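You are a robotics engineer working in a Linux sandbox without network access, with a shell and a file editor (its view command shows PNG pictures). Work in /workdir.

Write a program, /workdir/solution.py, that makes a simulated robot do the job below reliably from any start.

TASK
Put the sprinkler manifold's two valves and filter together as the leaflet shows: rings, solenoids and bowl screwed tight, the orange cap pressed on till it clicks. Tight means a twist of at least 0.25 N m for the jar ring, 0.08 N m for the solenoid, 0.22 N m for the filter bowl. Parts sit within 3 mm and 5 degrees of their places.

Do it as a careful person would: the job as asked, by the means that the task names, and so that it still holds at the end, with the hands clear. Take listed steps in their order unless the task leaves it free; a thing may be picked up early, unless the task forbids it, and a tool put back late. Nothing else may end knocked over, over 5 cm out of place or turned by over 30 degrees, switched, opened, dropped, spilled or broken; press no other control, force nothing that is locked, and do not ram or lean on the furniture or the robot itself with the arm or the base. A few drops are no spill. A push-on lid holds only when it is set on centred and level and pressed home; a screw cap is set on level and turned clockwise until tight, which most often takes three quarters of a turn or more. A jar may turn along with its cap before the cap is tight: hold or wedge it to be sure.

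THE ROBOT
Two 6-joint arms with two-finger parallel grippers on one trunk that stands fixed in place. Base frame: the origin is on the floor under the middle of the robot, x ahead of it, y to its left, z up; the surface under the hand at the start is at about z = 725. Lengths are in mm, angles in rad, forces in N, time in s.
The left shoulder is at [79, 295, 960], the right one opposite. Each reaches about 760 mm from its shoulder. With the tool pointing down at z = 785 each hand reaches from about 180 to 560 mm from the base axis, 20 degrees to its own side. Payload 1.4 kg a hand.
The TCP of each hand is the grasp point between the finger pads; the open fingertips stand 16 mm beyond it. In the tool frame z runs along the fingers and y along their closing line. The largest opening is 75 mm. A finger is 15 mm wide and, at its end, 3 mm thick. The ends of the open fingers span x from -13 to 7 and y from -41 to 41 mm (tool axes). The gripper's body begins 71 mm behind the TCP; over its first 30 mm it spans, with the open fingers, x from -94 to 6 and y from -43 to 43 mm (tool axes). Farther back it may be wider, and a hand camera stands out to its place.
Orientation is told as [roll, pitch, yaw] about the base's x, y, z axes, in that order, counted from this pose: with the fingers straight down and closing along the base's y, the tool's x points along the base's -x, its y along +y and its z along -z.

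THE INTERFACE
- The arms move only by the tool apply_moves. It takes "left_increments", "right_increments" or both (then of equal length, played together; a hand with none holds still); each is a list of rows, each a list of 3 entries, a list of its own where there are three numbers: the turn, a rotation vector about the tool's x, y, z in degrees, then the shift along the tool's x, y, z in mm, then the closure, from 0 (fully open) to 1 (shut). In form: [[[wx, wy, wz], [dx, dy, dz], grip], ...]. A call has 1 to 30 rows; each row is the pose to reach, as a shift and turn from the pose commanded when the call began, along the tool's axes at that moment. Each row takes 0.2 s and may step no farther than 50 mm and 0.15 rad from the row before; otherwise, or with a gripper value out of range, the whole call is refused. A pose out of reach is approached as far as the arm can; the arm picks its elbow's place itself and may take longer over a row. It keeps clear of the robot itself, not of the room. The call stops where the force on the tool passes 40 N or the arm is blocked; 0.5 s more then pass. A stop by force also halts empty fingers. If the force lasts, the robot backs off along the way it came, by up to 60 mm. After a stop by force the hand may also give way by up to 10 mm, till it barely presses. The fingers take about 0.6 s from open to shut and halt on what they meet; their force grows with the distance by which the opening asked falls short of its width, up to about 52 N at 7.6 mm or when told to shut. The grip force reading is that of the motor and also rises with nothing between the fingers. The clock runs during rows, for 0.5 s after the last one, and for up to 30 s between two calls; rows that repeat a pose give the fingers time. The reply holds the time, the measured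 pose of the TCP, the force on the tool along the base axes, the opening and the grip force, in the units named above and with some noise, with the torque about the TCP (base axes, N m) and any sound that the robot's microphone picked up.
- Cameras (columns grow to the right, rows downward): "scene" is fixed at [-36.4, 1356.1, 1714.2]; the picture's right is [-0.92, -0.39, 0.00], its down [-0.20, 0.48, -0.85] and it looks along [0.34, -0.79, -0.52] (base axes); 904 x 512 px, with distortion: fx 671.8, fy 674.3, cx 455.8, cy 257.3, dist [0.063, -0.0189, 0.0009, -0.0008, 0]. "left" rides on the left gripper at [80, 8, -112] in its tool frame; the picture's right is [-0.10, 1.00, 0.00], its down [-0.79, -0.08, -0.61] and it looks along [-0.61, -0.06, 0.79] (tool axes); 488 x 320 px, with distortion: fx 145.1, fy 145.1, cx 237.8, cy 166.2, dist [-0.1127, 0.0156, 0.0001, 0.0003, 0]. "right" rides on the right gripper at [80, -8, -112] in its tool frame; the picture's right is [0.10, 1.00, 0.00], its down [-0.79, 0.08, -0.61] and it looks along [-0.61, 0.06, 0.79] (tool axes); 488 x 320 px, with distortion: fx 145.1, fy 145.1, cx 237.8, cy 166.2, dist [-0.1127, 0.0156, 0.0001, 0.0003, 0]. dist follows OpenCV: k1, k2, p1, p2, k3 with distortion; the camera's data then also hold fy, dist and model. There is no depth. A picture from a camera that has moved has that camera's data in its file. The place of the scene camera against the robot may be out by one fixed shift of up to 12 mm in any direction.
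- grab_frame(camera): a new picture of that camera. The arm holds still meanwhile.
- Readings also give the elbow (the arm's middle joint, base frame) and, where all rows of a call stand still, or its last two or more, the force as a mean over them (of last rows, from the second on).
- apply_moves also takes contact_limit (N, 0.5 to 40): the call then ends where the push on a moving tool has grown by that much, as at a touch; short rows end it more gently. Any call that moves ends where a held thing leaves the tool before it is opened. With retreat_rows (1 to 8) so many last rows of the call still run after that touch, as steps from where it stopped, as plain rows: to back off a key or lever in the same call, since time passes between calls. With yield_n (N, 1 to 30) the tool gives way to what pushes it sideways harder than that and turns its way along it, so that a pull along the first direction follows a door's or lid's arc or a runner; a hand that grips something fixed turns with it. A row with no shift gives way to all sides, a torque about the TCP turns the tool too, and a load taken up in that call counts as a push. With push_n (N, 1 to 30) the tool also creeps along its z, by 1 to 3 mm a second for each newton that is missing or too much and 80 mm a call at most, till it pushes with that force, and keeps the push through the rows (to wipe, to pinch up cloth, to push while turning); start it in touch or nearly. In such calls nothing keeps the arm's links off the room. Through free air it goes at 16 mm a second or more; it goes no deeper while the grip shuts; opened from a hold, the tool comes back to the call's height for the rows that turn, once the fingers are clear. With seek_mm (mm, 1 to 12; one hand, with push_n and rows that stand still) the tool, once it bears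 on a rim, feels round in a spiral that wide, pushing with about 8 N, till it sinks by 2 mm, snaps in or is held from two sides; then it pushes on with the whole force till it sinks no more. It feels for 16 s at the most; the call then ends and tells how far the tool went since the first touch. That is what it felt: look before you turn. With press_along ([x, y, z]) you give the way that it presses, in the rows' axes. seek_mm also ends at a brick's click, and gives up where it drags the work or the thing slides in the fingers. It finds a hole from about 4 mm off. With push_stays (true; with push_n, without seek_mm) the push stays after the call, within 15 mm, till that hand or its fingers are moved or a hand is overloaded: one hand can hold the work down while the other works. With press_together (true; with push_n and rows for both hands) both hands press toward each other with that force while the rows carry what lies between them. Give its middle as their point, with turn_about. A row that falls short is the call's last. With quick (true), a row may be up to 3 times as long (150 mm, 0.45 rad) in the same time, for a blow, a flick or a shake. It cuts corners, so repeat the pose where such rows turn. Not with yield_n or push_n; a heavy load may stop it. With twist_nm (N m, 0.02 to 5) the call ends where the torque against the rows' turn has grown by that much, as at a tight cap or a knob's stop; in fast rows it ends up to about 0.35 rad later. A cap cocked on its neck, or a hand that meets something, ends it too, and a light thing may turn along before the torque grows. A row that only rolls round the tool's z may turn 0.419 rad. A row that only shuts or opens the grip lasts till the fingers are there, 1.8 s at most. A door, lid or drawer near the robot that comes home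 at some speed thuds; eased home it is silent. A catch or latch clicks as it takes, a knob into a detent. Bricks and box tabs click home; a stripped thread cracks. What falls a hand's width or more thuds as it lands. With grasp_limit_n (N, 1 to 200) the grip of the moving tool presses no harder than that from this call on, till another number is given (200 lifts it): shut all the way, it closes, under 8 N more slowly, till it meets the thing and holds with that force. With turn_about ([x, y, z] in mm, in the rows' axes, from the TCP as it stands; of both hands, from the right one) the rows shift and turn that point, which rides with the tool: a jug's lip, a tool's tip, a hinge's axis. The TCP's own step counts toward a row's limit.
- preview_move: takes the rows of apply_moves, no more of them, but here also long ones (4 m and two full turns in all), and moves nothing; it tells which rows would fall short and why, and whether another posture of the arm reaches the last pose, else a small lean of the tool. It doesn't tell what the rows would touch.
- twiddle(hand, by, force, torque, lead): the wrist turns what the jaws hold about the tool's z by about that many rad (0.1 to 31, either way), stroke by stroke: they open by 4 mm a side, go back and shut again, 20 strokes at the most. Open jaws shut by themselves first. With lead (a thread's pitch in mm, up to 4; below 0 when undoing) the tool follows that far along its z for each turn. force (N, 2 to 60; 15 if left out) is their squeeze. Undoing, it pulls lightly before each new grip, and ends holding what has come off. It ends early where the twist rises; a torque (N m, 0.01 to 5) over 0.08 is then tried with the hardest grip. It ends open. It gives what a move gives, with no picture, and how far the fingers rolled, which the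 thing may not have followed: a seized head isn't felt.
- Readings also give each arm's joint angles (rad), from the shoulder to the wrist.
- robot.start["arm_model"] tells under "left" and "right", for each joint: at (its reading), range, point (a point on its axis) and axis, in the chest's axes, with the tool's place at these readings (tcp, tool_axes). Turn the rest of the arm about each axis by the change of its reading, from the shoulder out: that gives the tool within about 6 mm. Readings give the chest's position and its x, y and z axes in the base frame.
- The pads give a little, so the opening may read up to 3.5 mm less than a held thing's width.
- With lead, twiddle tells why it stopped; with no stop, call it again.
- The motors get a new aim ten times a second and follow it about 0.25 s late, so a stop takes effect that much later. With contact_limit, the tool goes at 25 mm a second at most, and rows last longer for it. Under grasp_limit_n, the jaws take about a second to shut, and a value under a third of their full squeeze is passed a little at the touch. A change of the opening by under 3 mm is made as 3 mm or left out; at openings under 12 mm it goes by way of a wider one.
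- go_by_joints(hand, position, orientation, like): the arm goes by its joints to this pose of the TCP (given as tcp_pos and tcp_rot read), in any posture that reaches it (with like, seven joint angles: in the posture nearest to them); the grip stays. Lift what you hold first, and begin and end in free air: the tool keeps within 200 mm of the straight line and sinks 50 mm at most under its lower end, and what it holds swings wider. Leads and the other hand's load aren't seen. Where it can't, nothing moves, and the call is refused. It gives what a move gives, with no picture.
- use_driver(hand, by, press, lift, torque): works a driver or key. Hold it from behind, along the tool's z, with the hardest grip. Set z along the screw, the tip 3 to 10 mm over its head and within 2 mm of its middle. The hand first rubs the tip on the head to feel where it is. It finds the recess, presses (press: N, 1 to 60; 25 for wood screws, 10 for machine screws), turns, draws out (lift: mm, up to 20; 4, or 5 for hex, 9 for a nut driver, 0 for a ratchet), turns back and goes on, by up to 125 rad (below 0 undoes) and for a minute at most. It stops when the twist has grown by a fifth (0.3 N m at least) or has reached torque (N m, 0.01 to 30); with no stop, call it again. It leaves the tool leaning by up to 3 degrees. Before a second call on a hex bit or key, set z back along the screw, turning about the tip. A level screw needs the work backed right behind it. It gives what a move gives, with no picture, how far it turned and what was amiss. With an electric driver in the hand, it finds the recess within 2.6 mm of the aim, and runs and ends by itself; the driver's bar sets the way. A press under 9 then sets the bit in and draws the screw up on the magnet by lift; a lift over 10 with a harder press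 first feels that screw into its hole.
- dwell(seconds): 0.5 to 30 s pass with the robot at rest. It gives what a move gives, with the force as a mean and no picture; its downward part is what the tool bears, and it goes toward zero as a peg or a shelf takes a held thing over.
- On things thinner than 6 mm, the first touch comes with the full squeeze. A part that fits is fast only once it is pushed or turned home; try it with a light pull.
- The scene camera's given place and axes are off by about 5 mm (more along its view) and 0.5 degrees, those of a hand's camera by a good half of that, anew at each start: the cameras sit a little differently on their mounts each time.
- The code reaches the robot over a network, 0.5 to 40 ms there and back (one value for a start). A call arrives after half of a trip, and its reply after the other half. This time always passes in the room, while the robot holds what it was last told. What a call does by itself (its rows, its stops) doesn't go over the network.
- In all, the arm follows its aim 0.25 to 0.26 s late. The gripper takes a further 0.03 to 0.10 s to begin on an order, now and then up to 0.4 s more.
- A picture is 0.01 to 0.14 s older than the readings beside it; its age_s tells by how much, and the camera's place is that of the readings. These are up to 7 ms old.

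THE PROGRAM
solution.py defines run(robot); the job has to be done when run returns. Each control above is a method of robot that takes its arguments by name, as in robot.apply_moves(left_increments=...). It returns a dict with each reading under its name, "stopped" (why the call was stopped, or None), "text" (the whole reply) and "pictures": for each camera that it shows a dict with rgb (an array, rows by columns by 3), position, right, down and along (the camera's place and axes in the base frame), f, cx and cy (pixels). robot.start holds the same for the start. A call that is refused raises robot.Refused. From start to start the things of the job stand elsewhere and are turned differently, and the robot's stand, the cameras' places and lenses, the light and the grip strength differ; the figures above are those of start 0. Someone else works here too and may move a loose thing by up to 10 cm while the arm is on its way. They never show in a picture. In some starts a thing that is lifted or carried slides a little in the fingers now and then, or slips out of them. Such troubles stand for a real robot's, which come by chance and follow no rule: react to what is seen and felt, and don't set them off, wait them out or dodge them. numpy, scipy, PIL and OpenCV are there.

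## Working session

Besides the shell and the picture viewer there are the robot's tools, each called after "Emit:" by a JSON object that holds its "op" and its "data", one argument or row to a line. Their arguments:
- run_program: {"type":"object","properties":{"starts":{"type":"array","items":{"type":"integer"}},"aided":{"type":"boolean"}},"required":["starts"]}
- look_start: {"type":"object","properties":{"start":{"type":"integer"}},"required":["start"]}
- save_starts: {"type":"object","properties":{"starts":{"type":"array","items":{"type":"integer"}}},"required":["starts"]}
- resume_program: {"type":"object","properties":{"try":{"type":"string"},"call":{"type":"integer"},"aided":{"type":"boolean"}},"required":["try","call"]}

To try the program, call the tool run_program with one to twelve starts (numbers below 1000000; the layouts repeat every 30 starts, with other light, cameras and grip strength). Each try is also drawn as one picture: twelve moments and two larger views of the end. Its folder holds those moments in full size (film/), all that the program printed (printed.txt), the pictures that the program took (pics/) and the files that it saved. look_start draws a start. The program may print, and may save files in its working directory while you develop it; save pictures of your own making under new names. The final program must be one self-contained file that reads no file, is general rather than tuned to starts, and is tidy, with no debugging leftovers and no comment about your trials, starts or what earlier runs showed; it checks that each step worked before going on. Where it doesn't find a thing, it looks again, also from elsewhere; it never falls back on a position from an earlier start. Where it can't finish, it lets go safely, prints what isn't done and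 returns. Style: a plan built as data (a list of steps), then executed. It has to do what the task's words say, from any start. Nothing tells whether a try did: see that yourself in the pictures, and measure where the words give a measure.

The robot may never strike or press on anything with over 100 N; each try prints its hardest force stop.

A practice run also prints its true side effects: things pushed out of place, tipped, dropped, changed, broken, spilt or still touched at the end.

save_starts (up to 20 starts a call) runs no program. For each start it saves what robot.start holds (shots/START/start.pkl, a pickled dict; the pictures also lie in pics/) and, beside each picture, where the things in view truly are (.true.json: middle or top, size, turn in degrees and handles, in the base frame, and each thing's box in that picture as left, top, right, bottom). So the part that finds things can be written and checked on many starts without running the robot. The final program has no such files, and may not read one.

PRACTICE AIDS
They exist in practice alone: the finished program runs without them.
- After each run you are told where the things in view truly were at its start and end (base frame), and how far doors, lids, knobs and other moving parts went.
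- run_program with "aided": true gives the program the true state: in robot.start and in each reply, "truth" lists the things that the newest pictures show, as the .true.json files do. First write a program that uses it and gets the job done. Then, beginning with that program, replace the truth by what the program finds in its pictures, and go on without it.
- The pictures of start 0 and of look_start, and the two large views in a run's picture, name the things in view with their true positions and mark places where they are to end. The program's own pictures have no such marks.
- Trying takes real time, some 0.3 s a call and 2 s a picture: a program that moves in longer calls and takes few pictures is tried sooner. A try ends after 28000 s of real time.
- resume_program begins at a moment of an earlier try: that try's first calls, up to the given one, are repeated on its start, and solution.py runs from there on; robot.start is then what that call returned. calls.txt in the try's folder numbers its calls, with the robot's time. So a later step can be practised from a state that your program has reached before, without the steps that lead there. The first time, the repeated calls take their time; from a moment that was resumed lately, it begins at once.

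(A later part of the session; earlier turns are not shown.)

```bash
cd /workdir; cat src/f_bench.py src/h_plan.py
```

```text
# ---------------------------------------------------------------- the bench: looking and getting about

LINK = Lathe([(0, -40, MIRROR), (42, -40), (42, 40), (0, 40)])
UNSEEN = [(Box((-300, 230), (-360, 360), (-12, 95)), frame())]
CAMERA_NOISE = spread(.03 * DEG, .12)


def find_board(pictures):
    """The board's rough pose: a wooden oblong with a dark middle, on green, in the fixed camera."""
    view, cell = View(pictures["scene"]), 4
    xs, ys = np.arange(100, 1100, cell), np.arange(-800, 700, cell)
    pixels = view.project(np.stack(grid(xs, ys, [BOARD_TOP]), 1))
    red, green, blue = np.log(view.sample(pixels) + 10).T
    warmth = np.clip(2 * red - green - blue, -.2, .8) * view.shows(pixels)
    top = np.dstack([warmth.reshape(len(xs), -1), .5 * np.clip(green, 3.8, 4.8).reshape(len(xs), -1)])
    best = (-np.inf, None)
    for heading in np.arange(-24, 25, 3) * DEG:
        x, y, _ = (np.stack(grid(np.arange(-65, 66), np.arange(-100, 101), [0]), 1) * cell @ turn(Z, heading)).T
        wood = (abs(x) < BOARD_HALF[0]) & (abs(y) < BOARD_HALF[1])
        dark = (abs(x - 35) < 48) & (abs(y) < 122)
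        rim = (abs(x + 15) < BOARD_HALF[0] + 15) & (abs(y) < BOARD_HALF[1] + 20) & ~wood
        wood &= ~dark
        pattern = np.stack([wood / wood.sum() - .6 * rim / rim.sum() - .4 * dark / dark.sum(),
                            .4 * wood / wood.sum() - .4 * dark / dark.sum()], 1).reshape(131, 201, 2)
        score = cv2.matchTemplate(top.astype(np.float32), pattern.astype(np.float32), cv2.TM_CCORR)
        i, j = np.unravel_index(score.argmax(), score.shape)
        if score[i, j] > best[0]:
            best = score[i, j], frame(turn(Z, heading), (xs[i + 65], ys[j + 100], BOARD_TOP))
    return best[1]


def likeness(seen, expected):
    ratio = np.log((seen + 12) / (expected + 12))
    light = ratio.mean(-1, keepdims=True)
    return np.exp(-.5 * ((light[..., 0] / .45) ** 2 + (norm(ratio - light) / .18) ** 2))


def search(score, mean, covariance, rounds, draws, random):
    """The cross-entropy method: draw, keep the best and draw again around them."""
    for _ in range(rounds):
        tries = np.vstack([mean, random.multivariate_normal(mean, covariance, draws, method="eigh")])
        scores = score(tries)
        best = tries[np.argsort(-scores)[:draws // 8]]
        mean, covariance = best[:draws // 16].mean(0), .2 * covariance + .9 * np.cov(best.T)
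    return best[0], scores.max()


def part_balls(kind):
    """Balls along the rims and flanks of a part."""
    balls = []
    for radius, _, low, high in kind.shape.drums:
        z, a = grid(np.linspace(low + 1, high - 1, int((high - low) / 14) + 2),
                    np.linspace(0, 2 * np.pi, int(radius / 2) + 4, endpoint=False))
        balls.append(np.c_[(radius - 1) * np.cos(a), (radius - 1) * np.sin(a), z, 1 + 0 * z])
    return np.vstack(balls)


class Bench:
    """What is known of the board, the manifold, the parts and the two arms."""

    def __init__(self, robot):
        self.robot = robot
        self.arms = [Arm(robot, hand) for hand in SIDES]
        self.board = find_board(robot.start["pictures"])
        self.manifold, self.manifold_doubt = self.board, spread(0, 0)
        self.parts, self.surveyed = [], False
        self.loosen(.6)
        self.random = np.random.default_rng(0)

    def other(self, arm):
        return self.arms[arm is self.arms[0]]

    def loosen(self, play):
        """The manifold may have shifted between its cleats, and the board on the table."""
        self.manifold_doubt = self.manifold_doubt + spread((1e-5, 1e-5, play / 150), (play, play, 1e-3))
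        for arm in self.arms:
            arm.calibration.loosen(play)

    def fixture(self, *skipped):
        """The board, the manifold and the parts that are fitted to it."""
        return (placed(self.board, BOARD) + placed(self.manifold, MANIFOLD)
                + [p.body for p in self.parts if p.port and p not in skipped])

    def scenery(self, *skipped):
        """The table and the loose parts."""
        skipped += tuple(arm.part for arm in self.arms)
        return placed(self.board, TABLE) + [p.body for p in self.parts if not p.port and p not in skipped]

    def all_but(self, *skipped):
        return self.fixture(*skipped) + self.scenery(*skipped)

    def arm_bodies(self, arm):
        return arm.bodies(arm.pose) + [(LINK, shift(*p)) for p in arm.link_balls(arm.readings)]

    def obstacles(self, *skipped):
        return self.all_but(*skipped) + placed(self.board, SURROUNDINGS + ([] if self.surveyed else UNSEEN))

    # ---- looking

    def look(self, arm):
        """Take a picture with a hand's camera, and find the camera's pose by the fixture."""
        view = View(self.robot.grab_frame(camera=arm.hand)["pictures"][arm.hand])
        expected = view.pose = arm.calibration.camera(arm.readings)
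        doubt = arm.calibration.doubt(arm.readings) + CAMERA_NOISE
        others = self.scenery() + [(a.part.body[0], a.pose @ a.hold) for a in self.arms if a.part]
        view.hands = arm.bodies(arm.pose) + self.arm_bodies(self.other(arm))
        view.balance(self.fixture() + others)
        fits = [self.fit_camera(arm, view, expected, doubt, others)]
        if fits[0][0] < .33:
            fits.append(self.fit_camera(arm, view, expected, doubt + spread(1 * DEG, 4), others))
        share, pose, manifold_motion, before, after = max(fits, key=lambda fit: fit[0])
        view.trusted = share > .25
        view.pose = pose if view.trusted else expected
        if view.trusted:
            # What the picture alone says is what the fit has gained over the prediction.
            stiffness = np.linalg.inv(before[:6, :6])
            noise = np.linalg.inv(np.linalg.inv(after[:6, :6]) - .9999 * stiffness)
            step = untwist(pose @ inverse(expected), expected[:3, 3])
            seen = twist(step + noise @ stiffness @ step, expected[:3, 3]) @ expected
            arm.calibration.learn(arm.readings, seen, noise + CAMERA_NOISE)
            self.shift_manifold(manifold_motion, after[6:, 6:])
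        view.hands[:len(PALM) + 2] = arm.bodies(view.pose @ inverse(arm.mount))
        seen_by(self, arm, view, locals())  #dbg
        return view

    def fit_camera(self, arm, view, expected, doubt, others):
        """Fit the camera and the manifold together: the share of the outline that was found, the
        camera's pose, the manifold's motion, and the doubt about both before and after."""
        view.pose, middle = expected, self.manifold[:3, 3]
        before = np.block([[doubt, np.zeros((6, 6))], [np.zeros((6, 6)), self.manifold_doubt]])
        blur = view.focal[0] * np.sqrt(np.trace(doubt[:3, :3]) + np.trace(doubt[3:, 3:]) / 200 ** 2)
        if blur > 6:
            self.place_roughly(view, doubt, others)
        for reach in (8, 5, 3) if blur > 4 else (5, 3):
            view.hands[:len(PALM) + 2] = arm.bodies(view.pose @ inverse(arm.mount))
            edges = find_edges(view, self.fixture(), others, reach)
            if edges is None:
                return 0, expected, frame(), before, before
            slopes = np.c_[-edges.slopes(view.eye), edges.slopes(middle) * (edges.owners >= len(BOARD))[:, None]]
            prior = np.r_[untwist(expected @ inverse(view.pose), view.eye), np.zeros(6)]
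            x, information, share = fit_edges([edges], slopes, prior, before * 3, reach)
            view.pose = twist(x[:6], view.eye) @ view.pose
        return share, view.pose, twist(x[6:], middle), before, np.linalg.inv(information / 3 + np.linalg.inv(before))

    def shift_manifold(self, motion, doubt):
        self.manifold, self.manifold_doubt = motion @ self.manifold, doubt
        for part in self.parts:
            if part.port:
                part.pose = motion @ part.pose

    def place_roughly(self, view, doubt, others):
        """Bring the camera near its pose by the colours of the board, the manifold and the table."""
        pixels = view.pixels(6)
        rays = view.rays(pixels)
        depth, colours, _ = cast(self.fixture() + others, view.eye, rays)
        free = cast(view.hands, view.eye, rays)[2] < 0
        mask = np.zeros(view.image.shape[:2], np.float32)
        mask[tuple(pixels[free].astype(int).T[::-1])] = 1
        mask = cv2.dilate(mask, np.ones((6, 6)))
        points = view.eye + rays * np.minimum(depth, 1e4)[:, None]
        near = (abs(carry(inverse(self.board), points) + [40, 0, 0]) < [185, 350, 100]).all(1)
        keep = self.random.permutation(np.flatnonzero(free & near & np.isfinite(colours[:, 0])))[:900]
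        soft, stiffness = cv2.GaussianBlur(view.image, None, 1.5), np.linalg.inv(doubt)

        def score(xs):
            pixels = view.project(carry(inverse(twist(xs, view.eye)), points[keep]))
            shown = view.sample(pixels, mask) * view.shows(pixels)
            return (((likeness(view.sample(pixels, soft), colours[keep]) - .5) * shown).sum(1)
                    - .5 * ((xs @ stiffness) * xs).sum(1))
        if len(keep):
            view.pose = twist(search(score, np.zeros(6), doubt * 1.5, 9, 240, self.random)[0], view.eye) @ view.pose

    # ---- getting about

    def room(self, arm, angles, obstacles, opening=None):
        """The least gap between the arm, with what it holds, and the obstacles, for each set of angles."""
        balls = hand_balls(arm["opening"] if opening is None else opening)
        if arm.part:
            load = part_balls(arm.part.kind)
            balls = np.vstack([balls, np.c_[carry(arm.hold, load[:, :3]), load[:, 3]]])
        links = arm.link_balls(angles)
        points = np.concatenate([carry(arm.tool_at(angles), balls[:, :3]), links], 1)
        radii = np.r_[balls[:, 3], np.full(links.shape[1], 40)]
        return np.minimum(gaps(obstacles, points, radii).min(1),
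                          gaps(self.arm_bodies(self.other(arm)), points[:, ::5], radii[::5] + 30).min(1))

    def route(self, arm, tool):
        """Joint readings that lead to a pose, over whatever stands between, and the room at each."""
        ends = np.array([arm.aim, tool])
        outward = unit((ends[:, :3, 3] - arm.shoulder[:3, 3]) * [1, 1, 0])
        obstacles = self.obstacles()
        wanted = np.minimum(self.room(arm, arm.angles_for(ends), obstacles) - 1.5, 14)
        best = (-np.inf, None)
        for level in (0, 50, 80, 110, 140, 175, 210):
            rise = np.maximum(BOARD_TOP + level - ends[:, 2, 3], 0)[:, None] * (level > 0)
            high = moved(ends, rise * (Z - .25 * outward))
            corners = arm.angles_for(np.array([ends[0], high[0], high[1], ends[1]]))
            if slack(corners[1:3]).min() < min(.02, slack(corners[[0, 3]]).min()) or np.isnan(corners).any():
                continue
            legs = [np.linspace(a, b, int(norm(b - a) / .035) + 2)[1:] for a, b in zip(corners, corners[1:])]
            path = np.vstack(legs)
            away = norm(arm.tool_at(path)[:, None, :3, 3] - ends[:, :3, 3])
            room = self.room(arm, path, obstacles)
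            spare = (room - np.minimum((wanted + .15 * away).min(1), 14)).min()
            if spare > best[0] and room.min() > min(wanted.min(), 4):
                best = spare, (path, room)
            if spare >= 0:
                break
        if best[1] is None:
            raise Trouble("no clear way for the arm")
        return best[1]

    def travel(self, arm, tool):
        if arm.adrift:
            arm.go_by_joints(arm.command)
        path, room = self.route(arm, tool)
        if not arm.follow(path, np.clip(1.3 * minimum_filter1d(room, 5), 7, 28 if arm.part else 39)):
            raise Trouble("the arm was stopped on its way")
        arm.adrift = norm(arm.command[:3, 3] - arm.reading[:3, 3]) > 5

    def rest_pose(self, arm):
        return tool_pose(arm.shoulder[:3, 3] + (240, 110 * arm.side, -20), 25 * DEG * arm.side)

    def park(self, arm):
        if norm(arm.pose[:3, 3] - self.rest_pose(arm)[:3, 3]) > 40:
            self.travel(arm, self.rest_pose(arm))

    def viewpoints(self, arm, target, distance=150, elevation=55 * DEG, aside=0.):
        """Tool poses that show a point, with their costs, the nearest to the wish first."""
        offset = target - arm.shoulder[:3, 3]
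        swing, tilt, below, far = grid(np.arange(-60, 61, 15) * DEG, np.arange(-20, 51, 10) * DEG,
                                       np.array([4, 12, 22]) * DEG, distance * np.array([1, 1.2, 1.45, 1.75, 2.1]))
        heading = np.arctan2(offset[1], offset[0]) + swing
        tools = tool_pose(np.zeros(3), heading, tilt)
        sight = tool_pose(np.zeros(3), heading, tilt + below)[:, :3, 2]
        tools[:, :3, 3] = target - far[:, None] * sight - (tools @ arm.mount)[:, :3, 3]
        angles = arm.angles_for(tools)
        cost = (3 * np.log(far / distance) + 2 * abs(np.pi / 2 - tilt - below - elevation)
                + abs(swing - aside) + abs(below - 12 * DEG))
        order = [i for i in np.argsort(cost) if slack(angles[i]) > .1]
        obstacles = self.obstacles()
        for first in range(0, len(order), 25):
            some = np.array(order[first:first + 25])
            for i in some[self.room(arm, angles[some], obstacles) > 18]:
                yield cost[i], tools[i]

    def look_at(self, arm, target, **wish):
        for _, tool in self.viewpoints(arm, target, **wish):
            self.travel(arm, tool)
            return self.look(arm)
        raise Trouble("no place to look from")

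    def survey(self):
        """Pictures of the whole working area; the first ones also calibrate the hands."""
        stations = [(-60, 60, 0), (-130, 20, -30), (40, 130, 25), (-170, 160, 25), (-110, 270, -20),
                    (60, 280, -30), (50, 260, 30)]
        views = []
        for arm in self.arms:
            self.park(self.other(arm))
            own = []
            for x, y, aside in stations:
                target = carry(self.board, (x, y * arm.side, 0))
                own.append(self.look_at(arm, target, distance=220, aside=aside * DEG * arm.side))
            if not self.surveyed:
                arm.find_fingers(own[:4])
            views += [view for view in own if view.trusted]
        return views
# ---------------------------------------------------------------- planning grips and regrips

ROLLS = np.arange(36) * 10 * DEG
CORNERS = np.array([(6.5, 0, 16), (-6, 0, 16), (-94, 43, -69), (-94, -43, -69), (6, 45, -48), (6, -45, -48),
                    (105, 22, -105), (105, -22, -105), (-80, 0, -115)])


def open_width(radius):
    return min(2 * radius + 13, FULL_OPENING)


class Grips:
    """The ways to hold a kind of part, but for the roll about its axis."""
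    known = {}

    def __init__(self, kind):
        grips = []
        for (radius, low, high), tilt, beyond in product(kind.bands, np.arange(-180, 180, 5) * DEG, (3.5, 7, 11, 16)):
            # The fingertips reach that far beyond the part's axis.
            tool, forward = tool_pose(np.zeros(3), 0., tilt), 1 if tilt >= 0 else -1
            tips = carry(tool, CORNERS[:2])
            heights = np.arange(low - 10, high + 10, max((high - low) / 25, .5)) - tips[:, 2].mean()
            tools = shift(forward * (beyond - (forward * tips[:, 0]).max()), 0, heights) @ tool
            line = np.arange(low + .125, high, .25)
            x, _, z = np.moveaxis(carry(inverse(tools), np.outer(line, Z)), -1, 0)
            inset = np.minimum.reduce([16 - z, 6.5 - x, x + 9, (x - np.interp(z, *FINGER.T[:2])) * .7, z + 15])
            touch = np.clip(inset / 4, 0, 1)
            length = touch.sum(1) / 4 + 1e-6
            balls = hand_balls(2 * radius)
            points = carry(tools, balls[:, :3])
            margin = (kind.shape.distance(points, radius + .5) - balls[:, 3]).min(1)
            good = np.flatnonzero((margin > 1.2) & (kind.shape.distance(points) - balls[:, 3] > -.2).all(1)
                                  & (length > min(2.4, .15 * (high - low))))
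            cost = (8 / np.clip(length, 1.5, 18) + abs(touch @ line / (4 * length) - kind.length / 2) / 60
                    + 4 / np.clip(inset.max(1), 1.5, 7) + 3 / np.clip(margin, 1.2, 5))
            if kind.squash:
                # A soft ring rolls out of the fingertips: the deeper it sits between them the better.
                cost = cost + .6 * abs(carry(tools, CORNERS[:2])[..., 2].min(1) + 6.5)
            if len(good):
                spaced = np.linspace(0, len(good) - 1, 20 if kind.squash else 5).round().astype(int)
                some = {good[cost[good].argmin()], *good[spaced]}
                grips += [(tools[i], radius, cost[i]) for i in sorted(some)]
        self.tools, self.radii, self.costs = (np.array(a) for a in zip(*grips))
        self.costs -= self.costs.min()

    @classmethod
    def of(cls, kind):
        if kind not in cls.known:
            cls.known[kind] = cls(kind)
        return cls.known[kind]


def way_out(tools):
    """The direction in which open fingers leave a part: up and back, square to the closing line."""
    closing = tools[..., :3, 1]
    return unit(Z - closing * closing[..., 2:] - .5 * tools[..., :3, 2])


def reach_cost(angles):
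    spare = slack(angles)
    return np.where(spare > .06, .06 / np.maximum(spare, .06) + .1 * norm(angles[..., 4:]) ** 2, np.inf)


class Stance:
    """A pose of a part, with the cost of each grip and roll for each arm. The costs are first
    guessed from reach alone; those that matter are then checked against the obstacles."""

    def __init__(self, bench, kind, pose, obstacles, wanted=None, toll=0., sweep=0, slants=(0,)):
        self.bench, self.pose, self.obstacles, self.toll = bench, pose, obstacles, toll
        self.grips = Grips.of(kind)
        self.rolled = pose @ frame(turn(Z, ROLLS))
        self.costs = np.full((2, len(self.grips.costs), len(ROLLS)), np.inf, np.float32)
        self.checked = np.zeros(self.costs.shape[:2], bool)
        self.sweep, self.slants = sweep, slants
        for a, arm in enumerate(bench.arms):
            chosen = np.flatnonzero(np.ones(len(self.grips.costs)) if wanted is None else wanted[a])
            upward = np.einsum("rj,gjk->grk", self.rolled[:, 2], self.grips.tools[chosen])
            lowest = (upward[..., :3] @ CORNERS.T).min(-1) + upward[..., 3]
            g, r = np.nonzero((lowest > BOARD_TOP - BOARD_THICK + .5) & (upward[..., 2] < -.15))
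            tools = np.array([self.tools(chosen[g], r, slant) for slant in slants])
            needed, *wished = reach_cost(arm.angles_for(tools))
            self.costs[a, chosen[g], r] = needed + np.minimum(sum(wished), 1.5) + 3 * tools[0, :, 2, 1] ** 2
        self.least = self.with_sweep(self.costs).min(-1)

    def tools(self, g, r, slant=0):
        """A slant lowers the part's edge that is near the hand."""
        grips = self.grips.tools[g]
        return self.rolled[r] @ (frame(turn(Y, -slant * np.sign(grips[..., 0, 2]))) @ grips if slant else grips)

    def with_sweep(self, costs):
        """A part that is to be screwed must also be free to turn clockwise for some way."""
        return np.max([np.roll(costs, k, -1) for k in range(self.sweep + 1)], 0)

    def check(self, a, g):
        arm, rolls = self.bench.arms[a], np.flatnonzero(np.isfinite(self.costs[a, g]))
        tools, radius = np.array([self.tools(g, rolls, slant) for slant in self.slants]), self.grips.radii[g]
        back = moved(tools[0], 25 * way_out(tools[0]))
        balls = np.vstack([hand_balls(open_width(radius)), finger_balls(2 * radius)])
        tips = balls[:, 2] > 5
        room = gaps(self.obstacles, carry(tools, balls[:, :3]), balls[:, 3], 10).min(0)
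        at_tips = room[:, tips].min(1)
        elsewhere = np.minimum(room[:, ~tips].min(1),
                               gaps(self.obstacles, carry(back, balls[:, :3]), balls[:, 3], 10).min(1))
        penalty = 1 / np.clip(at_tips, .1, 4) + 5 / np.maximum(elsewhere, .1) - .75
        free = (at_tips > .6) & (elsewhere > 2) & (slack(arm.angles_for(back)) > .03)
        self.costs[a, g, rolls] += np.where(free, penalty, np.inf)
        self.least[a, g], self.checked[a, g] = self.with_sweep(self.costs[a, g]).min(), True

    def tool(self, a, g):
        return self.tools(g, self.with_sweep(self.costs[a, g]).argmin())


@dataclass
class Leg:
    """One carry of a part, with the tool's poses for taking it and for setting it down."""
    arm: Arm
    radius: float
    take: np.ndarray
    put: np.ndarray
    target: np.ndarray
    last: bool


def turned_over(kind, pose):
    return pose @ frame(turn(X, np.pi), Z * kind.length)


def resting_poses(kind):
    """The ways in which a part lies still on a level floor at the origin, standing first."""
    r, z = kind.shape.corners.T
    hull = cv2.convexHull(np.c_[r, z].astype(np.float32))[:, 0].astype(float)
    poses = [frame()]
    for a, b in zip(hull, np.roll(hull, -1, 0)):
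        side, centre = unit(b - a), np.array([0, kind.length / 2]) - a
        if min(a[0], b[0]) > 0 and side[1] > .3 and 2 < centre @ side < norm(b - a) - 2:
            pose = frame(turn(Y, np.arctan2(side[1], -side[0])))
            poses.append(lowered(kind, moved(pose, -carry(pose, kind.shape.middle))))
    return poses


def lowered(kind, pose, floor=0.):
    """The pose, moved up or down till the part touches a level floor."""
    r, z = kind.shape.corners.T
    lowest = pose[2, 3] + (z * pose[2, 2] - r * norm(pose[2, :2])).min()
    return moved(pose, Z * (floor - lowest))


def free_spots(bench, part, count=9):
    """Level places on the table and the board, well apart, with room around them."""
    size = part.kind.shape.radius + 4
    x, y = grid(np.arange(-290, -50, 15.), np.arange(-300, 301, 15.))
    floors = np.where(x < -BOARD_HALF[0], -BOARD_THICK, 0)
    spots = carry(bench.board, np.c_[x, y, floors])
    things = bench.fixture(part)[1:] + bench.scenery(part)[1:]
    room = gaps(things, spots + 8 * Z, size, 50)
    spots = spots[(room > 8) & (abs(x + BOARD_HALF[0]) > size) & (spots[:, 0] > 280)]
    if not len(spots):
        return []
    worth = gaps(things, spots + 8 * Z, size, 50) - abs(spots[:, 1]) / 15
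    chosen = []
    while len(chosen) < count and np.isfinite(worth).any():
        chosen.append(spots[worth.argmax()])
        worth[norm(spots - chosen[-1]) < 55] = -np.inf
    return chosen


def cheapest(layers):
    """The cheapest way through one stance of each layer: its cost and its legs (from, to, arm, grip)."""
    while True:
        grip_costs = layers[0][0].grips.costs
        totals, trail = np.zeros(len(layers[0])), []
        for before, after in zip(layers, layers[1:]):
            leaving = np.array([s.least for s in before]) + totals[:, None, None]
            arriving = np.array([s.least + s.toll for s in after]) + leaving.min(0) + grip_costs
            totals = arriving.min((1, 2))
            trail.append((before, after, leaving.argmin(0), arriving))
        k, legs = totals.argmin(), []
        if not np.isfinite(totals[k]):
            return np.inf, None
        for before, after, source, arriving in reversed(trail):
            a, g = np.unravel_index(arriving[k].argmin(), arriving[k].shape)
            legs.insert(0, (before[source[a, g]], after[k], a, g))
            k = source[a, g]
        unchecked = [(s, a, g) for *ends, a, g in legs for s in ends if not s.checked[a, g]]
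        if not unchecked:
            return totals.min(), legs
        for stance, a, g in unchecked:
            if not stance.checked[a, g]:
                stance.check(a, g)


def plan_leg(bench, part, goal, **demands):
    """The first leg of the best way to bring a part to its goal, by up to two places on the bench."""
    kind, obstacles = part.kind, bench.obstacles(part)
    starts = [Stance(bench, kind, pose, obstacles)
              for pose in [part.pose] + [turned_over(kind, part.pose)] * kind.reversible]
    end = Stance(bench, kind, goal, obstacles, **demands)
    cost, legs = cheapest([starts, [end]])
    if cost > 6:
        wanted = np.isfinite(np.min([s.least for s in starts + [end]], 0))
        stops = []
        for spot in free_spots(bench, part):
            standing, *lying = resting_poses(kind)
            stops.append(Stance(bench, kind, moved(standing, spot), obstacles, wanted, 2))
            if abs(part.axis[2] - 1) > .3:
                leans = (0, -9 * DEG, 9 * DEG) if kind.length < 2 * kind.radius else (0,)
                for pose, lean, heading in product(lying, leans, np.arange(8) * 45 * DEG):
                    pose = lowered(kind, frame(turn(Z, heading) @ turn(Y, lean)) @ pose)
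                    stops.append(Stance(bench, kind, moved(pose, spot), obstacles, wanted, 2.5 + 6 * abs(lean)))
        for count in (1, 2):
            if stops and cost > 7 * count - 1:
                cost, legs = min((cost, legs), cheapest([starts] + [stops] * count + [[end]]), key=lambda c: c[0])
    if legs is None:
        raise Trouble(f"no way to take the {kind.name}")
    note("plan", kind.name, cost, [(bench.arms[a].hand, round(np.arctan2(s.grips.tools[g][0, 2], -s.grips.tools[g][2, 2]) / DEG), np.round(carry(s.grips.tools[g], 16 * Z)[2], 1).item(), np.round(t.pose[:3, 2:].T.ravel(), 1).tolist()) for s, t, a, g in legs])  #dbg
    start, stop, a, g = legs[0]
    part.pose = start.pose
    return Leg(bench.arms[a], start.grips.radii[g], start.tool(a, g), stop.tool(a, g), stop.pose, stop is end)
```

```bash
cd /workdir; cat src/i_skills.py src/j_fitting.py
```

```text
# ---------------------------------------------------------------- taking and setting down

def refit(bench, part, views, doubt, centre=None, reaches=(5, 3)):
    """Fit a part's pose to pictures; tell the share of its outline that was found."""
    centre = part.middle if centre is None else centre
    motion, _, share = fit_bodies(views, [part.body], bench.all_but(part), centre, doubt, reaches)
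    note("refit", part.kind.name, len(views), untwist(motion, part.middle) * ([57] * 3 + [1] * 3), share)  #dbg
    part.pose = motion @ part.pose
    return share


def tool_for(target, hold, near):
    """The tool's pose that brings a held part to the target, rolled to be most like another."""
    m = target[:3, :3].T @ near[:3, :3] @ hold[:3, :3]
    return target @ frame(turn(Z, np.arctan2(m[1, 0] - m[0, 1], m[0, 0] + m[1, 1]))) @ inverse(hold)


def home_in(arm, tool, point, away, across, height=1., bias=np.zeros(6), tries=4):
    """Come to a pose from one side, again and again, till what the joints' friction leaves of
    the way is made up for. The miss is judged at a point; the correction is returned."""
    for attempt in range(tries):
        aim = twist(bias, point) @ tool
        if attempt:
            arrived = arm.through([moved(aim, k * away + s * tool[:3, 1])
                                   for k, s in ((.7, 0), (1, 2), (1, 0), (.65, 0), (.3, 0), (0, 0), (0, 0))])
        else:
            arrived = arm.straight(aim, 7)
        if not arrived:
            raise Trouble("the hand was stopped")
        miss = untwist(tool @ inverse(arm.pose), point)
        note("miss", miss * ([57] * 3 + [1] * 3))  #dbg
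        if norm(miss[3:5]) < across and abs(miss[5]) < height or attempt == tries - 1:
            return bias + np.r_[np.zeros(5), miss[5]] / 2
        bias = bias + np.clip(miss, -3, 3) * (.8 if attempt < 1 else .55)


def clear_of(bench, arm, tool, openings, wanted):
    """The nearest pose on the fingers' straight way out of a pose at which they have room."""
    backs = moved(tool, np.arange(25, 106, 10)[:, None] * way_out(tool))
    angles, obstacles = arm.angles_for(backs), bench.obstacles()
    room = np.min([bench.room(arm, angles, obstacles, opening) for opening in openings], 0)
    return backs[np.where(slack(angles) > .02, np.minimum(room, wanted), -np.inf).argmax()]


def come_near(bench, arm, tool, opening):
    bench.park(bench.other(arm))
    arm.set_opening(opening)
    bench.travel(arm, clear_of(bench, arm, tool, [opening], 11))


def withdraw(bench, arm):
    arm.straight(clear_of(bench, arm, arm.aim, (0, 25, 50, FULL_OPENING), 7), 8)


def held_at(kind, tool, pose):
    """A part's pose in the tool's frame once the fingers have brought its axis into their middle."""
    hold = inverse(tool) @ pose @ shift(*kind.shape.middle)
    axis = unit(hold[:3, 2] * [1, 0, 1])
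    return frame(np.stack([np.cross(Y, axis), Y, axis], 1), hold[:3, 3] * [1, 0, 1]) @ shift(*-kind.shape.middle)


LOOSE = [20, 3]  #dbg


def work_loose(arm, centre):
    """Twist to and fro while lifting, so that a soft ring slides on its stand and not in the fingers."""
    swing, rise = LOOSE  #dbg
    legs = np.arange(1, 9 / rise * 8 + 1) / 8
    turns = swing * DEG * 2 / np.pi * np.arcsin(np.sin(np.pi * legs))
    tools = twist(np.outer(turns, np.eye(6)[2]) + np.outer(rise * legs, np.eye(6)[5]), centre) @ arm.aim
    arm.through(tools[slack(arm.angles_for(tools)) > 0])


def take(bench, part, leg):
    arm, kind, width = leg.arm, part.kind, 2 * leg.radius
    grip = inverse(part.pose) @ leg.take
    come_near(bench, arm, leg.take, open_width(leg.radius))
    part.views.append(bench.look(arm))
    refit(bench, part, part.views, spread(.3 * DEG, (1, 1, .3)))
    tool = part.pose @ grip
    home_in(arm, tool, tool[:3, 3], 6 * way_out(tool), 1.3, .9, tries=3)
    arm.squeeze(kind.squeeze, width - kind.squash if kind.squash else 0)
    note("shut", arm["opening"], width, arm["gripper_force"])  #dbg
    if not -5 < arm["opening"] - width < 2:
        raise Trouble(f"the fingers missed the {kind.name}")
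    arm.part, part.views, part.port = part, [], None
    arm.hold = arm.taken = held_at(kind, arm.pose, part.pose)
    if kind.squash:
        work_loose(arm, part.middle)
    if not arm.straight(moved(arm.aim, 22 * Z), 6):
        raise Trouble(f"the {kind.name} slipped")
    if kind.squash:
        part.squeezed = Oval(kind.shape, min(1, (arm["opening"] + .5) / width))


def check_hold(bench, arm, views):
    """Measure the held part. It is taken to sit as it was gripped, unless the pictures are
    clearly better met if it has slid between the pads or swung about the closing line."""
    part, tool = arm.part, arm.pose
    pad, fits = carry(tool, 8 * Z), []
    for swing, doubt, reaches in [(0, (.5, .5), (4, 3))] + [(s, (3, 2), (8, 4, 3)) for s in (0, -14, 14)]:
        part.pose = twist(np.r_[swing * DEG * tool[:3, 1], 0, 0, 0], pad) @ tool @ arm.taken
        doubt = spread(np.array([.5, doubt[0], .5]) * DEG, (doubt[1], .6, doubt[1]), tool[:3, :3])
        fits.append((refit(bench, part, views, doubt, pad, reaches), inverse(tool) @ part.pose))
    share, arm.hold = fits[0]
    if max(fit[0] for fit in fits) > 1.15 * share + .02:
        share, arm.hold = max(fits, key=lambda fit: fit[0])
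        arm.taken = arm.hold
    note("hold", np.array([f[0] for f in fits]), arm.taken is arm.hold)  #dbg
    part.pose = tool @ arm.hold
    mark(bench, part, views)  #dbg
    return share


def watch(bench, arm, point):
    """Bring the other hand's camera to where it sees a point from the side."""
    watcher = bench.other(arm)
    own = unit((point - (arm.pose @ arm.mount)[:3, 3]) * [1, 1, 0])
    choices = []
    for cost, tool in islice(bench.viewpoints(watcher, point, 160, 35 * DEG, -30 * DEG * watcher.side), 30):
        sight = unit((point - (tool @ watcher.mount)[:3, 3]) * [1, 1, 0])
        choices.append((cost + 3 * (sight @ own) ** 2, tool))
    if not choices:
        return []
    bench.travel(watcher, min(choices, key=lambda choice: choice[0])[1])
    return [watcher]


def let_go(arm):
    """Take the strain off the arm and open the fingers."""
    part = arm.part
    part.pose = arm.pose @ arm.hold
    arm.through([arm.pose])
    arm.set_opening(open_width(arm["opening"] / 2 + 1 + part.kind.squash / 2))
    arm.part = part.squeezed = None


def set_down(bench, leg):
    arm, part = leg.arm, leg.arm.part
    bench.travel(arm, moved(tool_for(leg.target, arm.hold, leg.put), 20 * Z))
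    check_hold(bench, arm, [bench.look(arm)])
    arm.straight(moved(tool_for(leg.target, arm.hold, leg.put), -3.5 * Z), 5)
    let_go(arm)
    part.pose = frame(leg.target[:3, :3], np.r_[part.pose[:2, 3], leg.target[2, 3]])
    withdraw(bench, arm)
    part.views = [bench.look(arm)]
    refit(bench, part, part.views, spread(1 * DEG, (2, 2, .3)))
# ---------------------------------------------------------------- fitting

@dataclass(frozen=True)
class Narrow:
    """Where a part has to find its way: its lip goes over a post or into a bore."""
    rim: float              # the height of the post's or bore's rim above the board
    radius: float
    slant: float = 0        # the lip comes down with its near edge low over a post, its far edge into a bore
    lip: float = 0          # the height of the lip on the part


@dataclass(frozen=True)
class Step:
    """Heights are those of the part's foot above the board."""
    kind: Kind
    port: str
    narrow: Narrow
    rest: float             # where it comes to rest
    guides: tuple = ()      # the kinds of parts that it is aimed at, if not the port itself
    home: float = None      # where it is once it has been screwed or pressed on
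    torque: float = None    # N m
    pitch: float = None

    def pose(self, bench, height):
        return bench.manifold @ shift(*PORTS[self.port], height)

    def plan_leg(self, bench, part):
        if self.kind.squash:
            return plan_leg(bench, part, self.pose(bench, self.narrow.rim), slants=(self.narrow.slant,))
        return plan_leg(bench, part, self.pose(bench, self.rest), sweep=3 if self.torque else 0,
                        slants=(0, self.narrow.slant)[:1 + bool(self.narrow.slant)])

    def misfit(self, bench, pose):
        """How far a part is off the port's axis, how it leans and how high it is."""
        local = inverse(self.pose(bench, 0)) @ pose
        return norm(carry(local, self.kind.shape.middle)[:2]), angle_between(local[:3, 2], Z), local[2, 3]


def sight(bench, step, arms):
    """Measure the held part against its guides in the same pictures, so the cameras' errors cancel."""
    views = [bench.look(arm) for arm in arms]
    parts = [p for p in bench.parts if p.port == step.port and p.kind in step.guides]
    guides = [p.body for p in parts] or placed(bench.manifold, [MOUTHS[step.port]])
    others = [body for body in bench.all_but(*parts) if parts or norm(body[1][:3, 3] - guides[0][1][:3, 3]) > 1]
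    others.append((arms[0].part.body[0], arms[0].pose @ arms[0].hold))
    centre = step.pose(bench, step.narrow.rim)[:3, 3]
    for view in views:
        doubt = spread(1e-4, (.9, .9, .2), along(unit(centre - view.eye))[:3, :3])
        motion, _, share = fit_bodies([view], guides, others, centre, doubt, (3,), above=centre[2] - 40)
        note("guide", untwist(motion, centre)[3:], share)  #dbg
        view.pose, view.hands = inverse(motion) @ view.pose, placed(inverse(motion), view.hands)
    return check_hold(bench, arms[0], views)


class Insertion:
    """Sets a held part in its place as one does by hand: it comes down slanting and a little
    short, slides on till its low edge meets the wall, and straightens as it sinks."""

    def __init__(self, bench, step, arm, near):
        self.bench, self.step, self.arm, self.arms, self.near = bench, step, arm, [arm], near
        self.narrow, self.bias = step.narrow, np.zeros(6)
        self.forward = unit(np.cross(near[:3, 1], Z))
        self.forward *= np.sign(self.forward @ (near[:3, 3] - self.arm.shoulder[:3, 3]))
        self.across = np.cross(Z, self.forward)
        self.seat = step.rest + self.narrow.lip - self.narrow.rim

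    @property
    def point(self):
        return self.step.pose(self.bench, self.narrow.rim)[:3, 3]

    def tool(self, up, ahead=0., aside=0., slant=0., roll=0.):
        """The tool's pose with the lip's middle so far from the rim's."""
        level = self.step.pose(self.bench, self.narrow.rim - self.narrow.lip)
        lean = twist(np.r_[roll * self.forward - slant * self.across, np.zeros(3)], self.point + up * Z)
        tool = lean @ moved(tool_for(level, self.arm.hold, self.near), up * Z)
        return moved(tool, ahead * self.forward + aside * self.across)

    def play(self, *stations):
        """Run through stations (the arguments of tool), in small steps from each to the next."""
        stations = np.array([np.r_[station, np.zeros(5)][:5] for station in stations])
        rows = [row for a, b in zip(stations, stations[1:])
                for row in np.linspace(a, b, int(norm((a - b) * [1, 1, 1, 50, 50]) / 2) + 2)[1:]]
        if not self.arm.through([twist(self.bias, self.point) @ self.tool(*row) for row in rows]):
            raise Trouble("the hand was stopped")

    @property
    def depth(self):
        """How far the lip is below the rim."""
        lip = carry(self.arm.pose @ self.arm.hold, self.narrow.lip * Z)
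        return self.point[2] - lip[2]

    def reachable(self, slant):
        """As much of a slant as the arm can reach."""
        slants = slant * np.linspace(1, 0, 5)
        angles = self.arm.angles_for(np.array([self.tool(-2, 3, 0, s) for s in slants]))
        return slants[np.minimum(slack(angles), .04).argmax()]

    def approach(self):
        """Bring the part over whatever stands on the port, and the other hand's camera beside it."""
        bench, step = self.bench, self.step
        top = max([self.narrow.rim] + [step.misfit(bench, p.pose)[2] + p.kind.length
                                       for p in bench.parts if p.port == step.port])
        up, slant = top + 11 + self.narrow.lip - self.narrow.rim, max(self.narrow.slant, 0)
        bench.travel(self.arm, self.tool(up, slant=slant))
        self.arms += watch(bench, self.arm, step.pose(bench, top)[:3, 3])
        sight(bench, step, self.arms)
        self.bias = home_in(self.arm, self.tool(up - 4, slant=slant), self.point, 5 * Z, 1.2, 2, tries=3)

    def hover(self, ahead, aside, slant):
        up = 4 + self.narrow.radius * abs(slant)
        self.bias = home_in(self.arm, self.tool(up + 1, ahead, aside, slant), self.point, 5 * Z, 9, 9, self.bias, 1)
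        sight(self.bench, self.step, self.arms)
        self.bias = home_in(self.arm, self.tool(up, ahead, aside, slant), self.point, 5 * Z, .5, 1.2, self.bias)
        state(self.bench, self.arm, self.step, "entry")  #dbg
        return up, ahead, aside, slant

    def enter(self, start):
        """Get the lip past the rim; where it catches, circle a little."""
        _, ahead, aside, slant = start
        self.play(start, *[(-1.2, ahead, aside, slant), (-1.7, 2, aside, slant), (-3.2, 1)] * bool(slant), (-4.5,))
        state(self.bench, self.arm, self.step, "enter")  #dbg
        if self.depth < 2.2:
            self.play((-4.5,), *[(-3.5, 3 * np.cos(a) - 1.5, 3 * np.sin(a)) for a in np.arange(8) * 72 * DEG], (-4.5,))
            state(self.bench, self.arm, self.step, "circled")  #dbg
        return self.depth > min(2, -self.seat - 1)

    def sink(self):
        """Go down to the seat; where the part jams, rock it."""
        low = self.seat - 2
        if low < -4.5:
            self.play((-4.5,), (low,))
            state(self.bench, self.arm, self.step, "sink")  #dbg
        for rock in np.array([2.5, 5]) * DEG:
            if self.depth < -self.seat - 1.5:
                self.play((low,), *[(low - 1, 2 * np.cos(a), 2 * np.sin(a), self.reachable(-rock * np.cos(a)), -rock * np.sin(a))
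                                    for a in np.arange(7) * 72 * DEG], (low - 1,))
                state(self.bench, self.arm, self.step, "rocked")  #dbg
        return self.depth > -self.seat - 2

    def attempt(self, number):
        slant = self.reachable(self.narrow.slant * (number % 3 < 2))
        short = np.clip(self.narrow.radius / 4, 1.2, 3) if slant else .4
        aside = (0, 0, 0, 1, -1, .7, -.7)[number]
        if self.enter(self.hover(-short, aside, slant)) and self.sink():
            sight(self.bench, self.step, self.arms)
            state(self.bench, self.arm, self.step, "seated")  #dbg
            if self.depth > -self.seat - 3.2:
                return True
        self.arm.straight(moved(self.arm.aim, (max(self.depth, 0) + 10) * Z), 5)
        return False

    def insert(self):
        if not any(self.attempt(number) for number in range(7)):
            raise Trouble(f"the {self.step.kind.name} does not go in")

    def hook(self):
        """A soft ring is oval in the grip. Its near end is hooked over the post, so that it is
        centred when it is let go and springs round."""
        slant = self.narrow.slant
        self.play(self.hover(-1, 0, slant), (-1.2, -1, 0, slant), (-1.2, 2, 0, slant))
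        state(self.bench, self.arm, self.step, "hooked")  #dbg


def tamp(bench, arm, point, opening, depth):
    """Push down on a ring at two places, either side of a point, with the fingers' lower corners."""
    rotation = frame(arm.aim[:3, :3])
    corner = min(carry(rotation, CORNERS[:2]), key=lambda place: place[2])
    tool = moved(rotation, point - corner)
    arm.straight(moved(arm.aim, Z * max(tool[2, 3] + 3 - arm.aim[2, 3], 0)), 6)
    arm.set_opening(opening)
    bias = home_in(arm, tool, point, 5 * Z, .8, 1.2)
    arm.straight(twist(bias, point) @ moved(tool, -depth * Z), 2.5)
    note("tamp", opening, untwist(arm.pose @ inverse(tool), point)[3:])  #dbg
    arm.straight(moved(tool, 3 * Z), 6)


def press(arm, point, forces):
    """Push straight down on a point, harder and harder, till there is a click. The command runs
    ahead by what the joints give, so the hand keeps its place and its angle."""
    aim, start, bias, clicked = arm.aim, arm.pose, np.zeros(6), False
    for force in forces:
        angles = arm.angles_for(twist(bias, point) @ aim)
        arm.follow([angles + arm.give(angles, point, -force * Z)], 3)
        note("press", force, untwist(arm.pose @ inverse(start), point) * ([57] * 3 + [1] * 3), np.array(arm["wrist_force"]), arm["opening"], sounds(arm))  #dbg
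        clicked = "click" in arm.reply["text"]
        if clicked:
            break
        bias = bias + untwist(start @ inverse(arm.pose), point) * [.5, .5, .5, .7, .7, 0]
    arm.follow([arm.angles_for(aim)], 6)
    return clicked


def poke(bench, point, forces):
    """Press on a point from above with the shut fingers' lower corner."""
    choices, obstacles = [], bench.obstacles()
    for arm in bench.arms:
        offset = point - arm.shoulder[:3, 3]
        swing, tilt = grid(np.arange(-45, 46, 15) * DEG, np.arange(15, 71, 5) * DEG)
        tools = tool_pose(point, np.arctan2(offset[1], offset[0]) + swing, tilt) @ shift(*-CORNERS[0])
        angles = arm.angles_for(moved(tools, 8 * Z))
        costs = reach_cost(angles) + 2 * tilt + abs(swing) + 10 / np.clip(bench.room(arm, angles, obstacles, 0), .1, 7)
        costs = np.where(slack(angles) > .15, costs, np.inf)
        choices.append((costs.min(), arm, tools[costs.argmin()]))
    cost, arm, tool = min(choices, key=lambda choice: choice[0])
    if cost > 10:
        raise Trouble("no way to press there")
    come_near(bench, arm, tool, 0)
    bench.look(arm)
    bias = home_in(arm, moved(tool, 4 * Z), point, 5 * Z, 1, 1.2)
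    arm.straight(twist(bias, point) @ moved(tool, -1.5 * Z), 3)
    clicked = press(arm, point, forces)
    withdraw(bench, arm)
    return arm, clicked


def best_stroke(bench, part, pose):
    """The arm, the grip, the angle and the radius for the strokes that screw a part down to a pose."""
    stance, choices = Stance(bench, part.kind, pose, bench.obstacles(part)), []
    for stance.sweep in (13, 11, 9, 7, 5, 3):
        stance.least = stance.with_sweep(stance.costs).min(-1)
        while np.isfinite(stance.least).any():
            costs = stance.least + stance.grips.costs + 25 / stance.sweep
            a, g = np.unravel_index(costs.argmin(), costs.shape)
            if stance.checked[a, g]:
                choices.append((costs[a, g], bench.arms[a], inverse(pose) @ stance.tool(a, g),
                                stance.sweep * 10 * DEG, stance.grips.radii[g]))
                break
            stance.check(a, g)
    if not choices:
        raise Trouble(f"no way to turn the {part.kind.name}")
    return min(choices, key=lambda choice: choice[0])[1:]


def arc(tool, centre, start, end, step=.14):
    """Poses of the tool on its way clockwise round an upright axis."""
    angles = np.linspace(start, end, int(abs(end - start) / step) + 2)[1:]
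    return twist(np.outer(-angles, np.eye(6)[2]), centre) @ tool


def twist_felt(arm, centre):
    lever = (arm.pose[:3, 3] - centre) / 1000
    return arm["moment"][2] + np.cross(lever, arm["wrist_force"])[2]


def valve_steps(port):
    return [Step(DIAPHRAGM, port, Narrow(50, 21, -4 * DEG, 8), 35.3),
            Step(SPRING, port, Narrow(61.3, 5, 10 * DEG), 55, (DIAPHRAGM,)),
            Step(BONNET, port, Narrow(50, 21, -4 * DEG), 46.3),
            Step(RING, port, Narrow(74.6, 16.5, 5 * DEG, 15), 48, (BONNET,), 39.5, .25, 3),
            Step(PLUNGER, port, Narrow(83.3, 4), 77.2, (BONNET,)),
            Step(SOLENOID, port, Narrow(107.2, 4), 88.3, (BONNET, PLUNGER), 83.5, .08, 1.5)]


PLAN = [step for pair in zip(valve_steps("middle valve"), valve_steps("right valve")) for step in pair] + [
    Step(GASKET, "filter", Narrow(50, 20, 5 * DEG), 37),
    Step(SCREEN, "filter", Narrow(50, 13, -5 * DEG), 42),
    Step(BOWL, "filter", Narrow(50, 20, 2.5 * DEG), 48.7, (), 39.5, .22, 3),
    Step(CAP, "filter", Narrow(130.5, 7.5, 8 * DEG), 126, (BOWL,), 119)]
```

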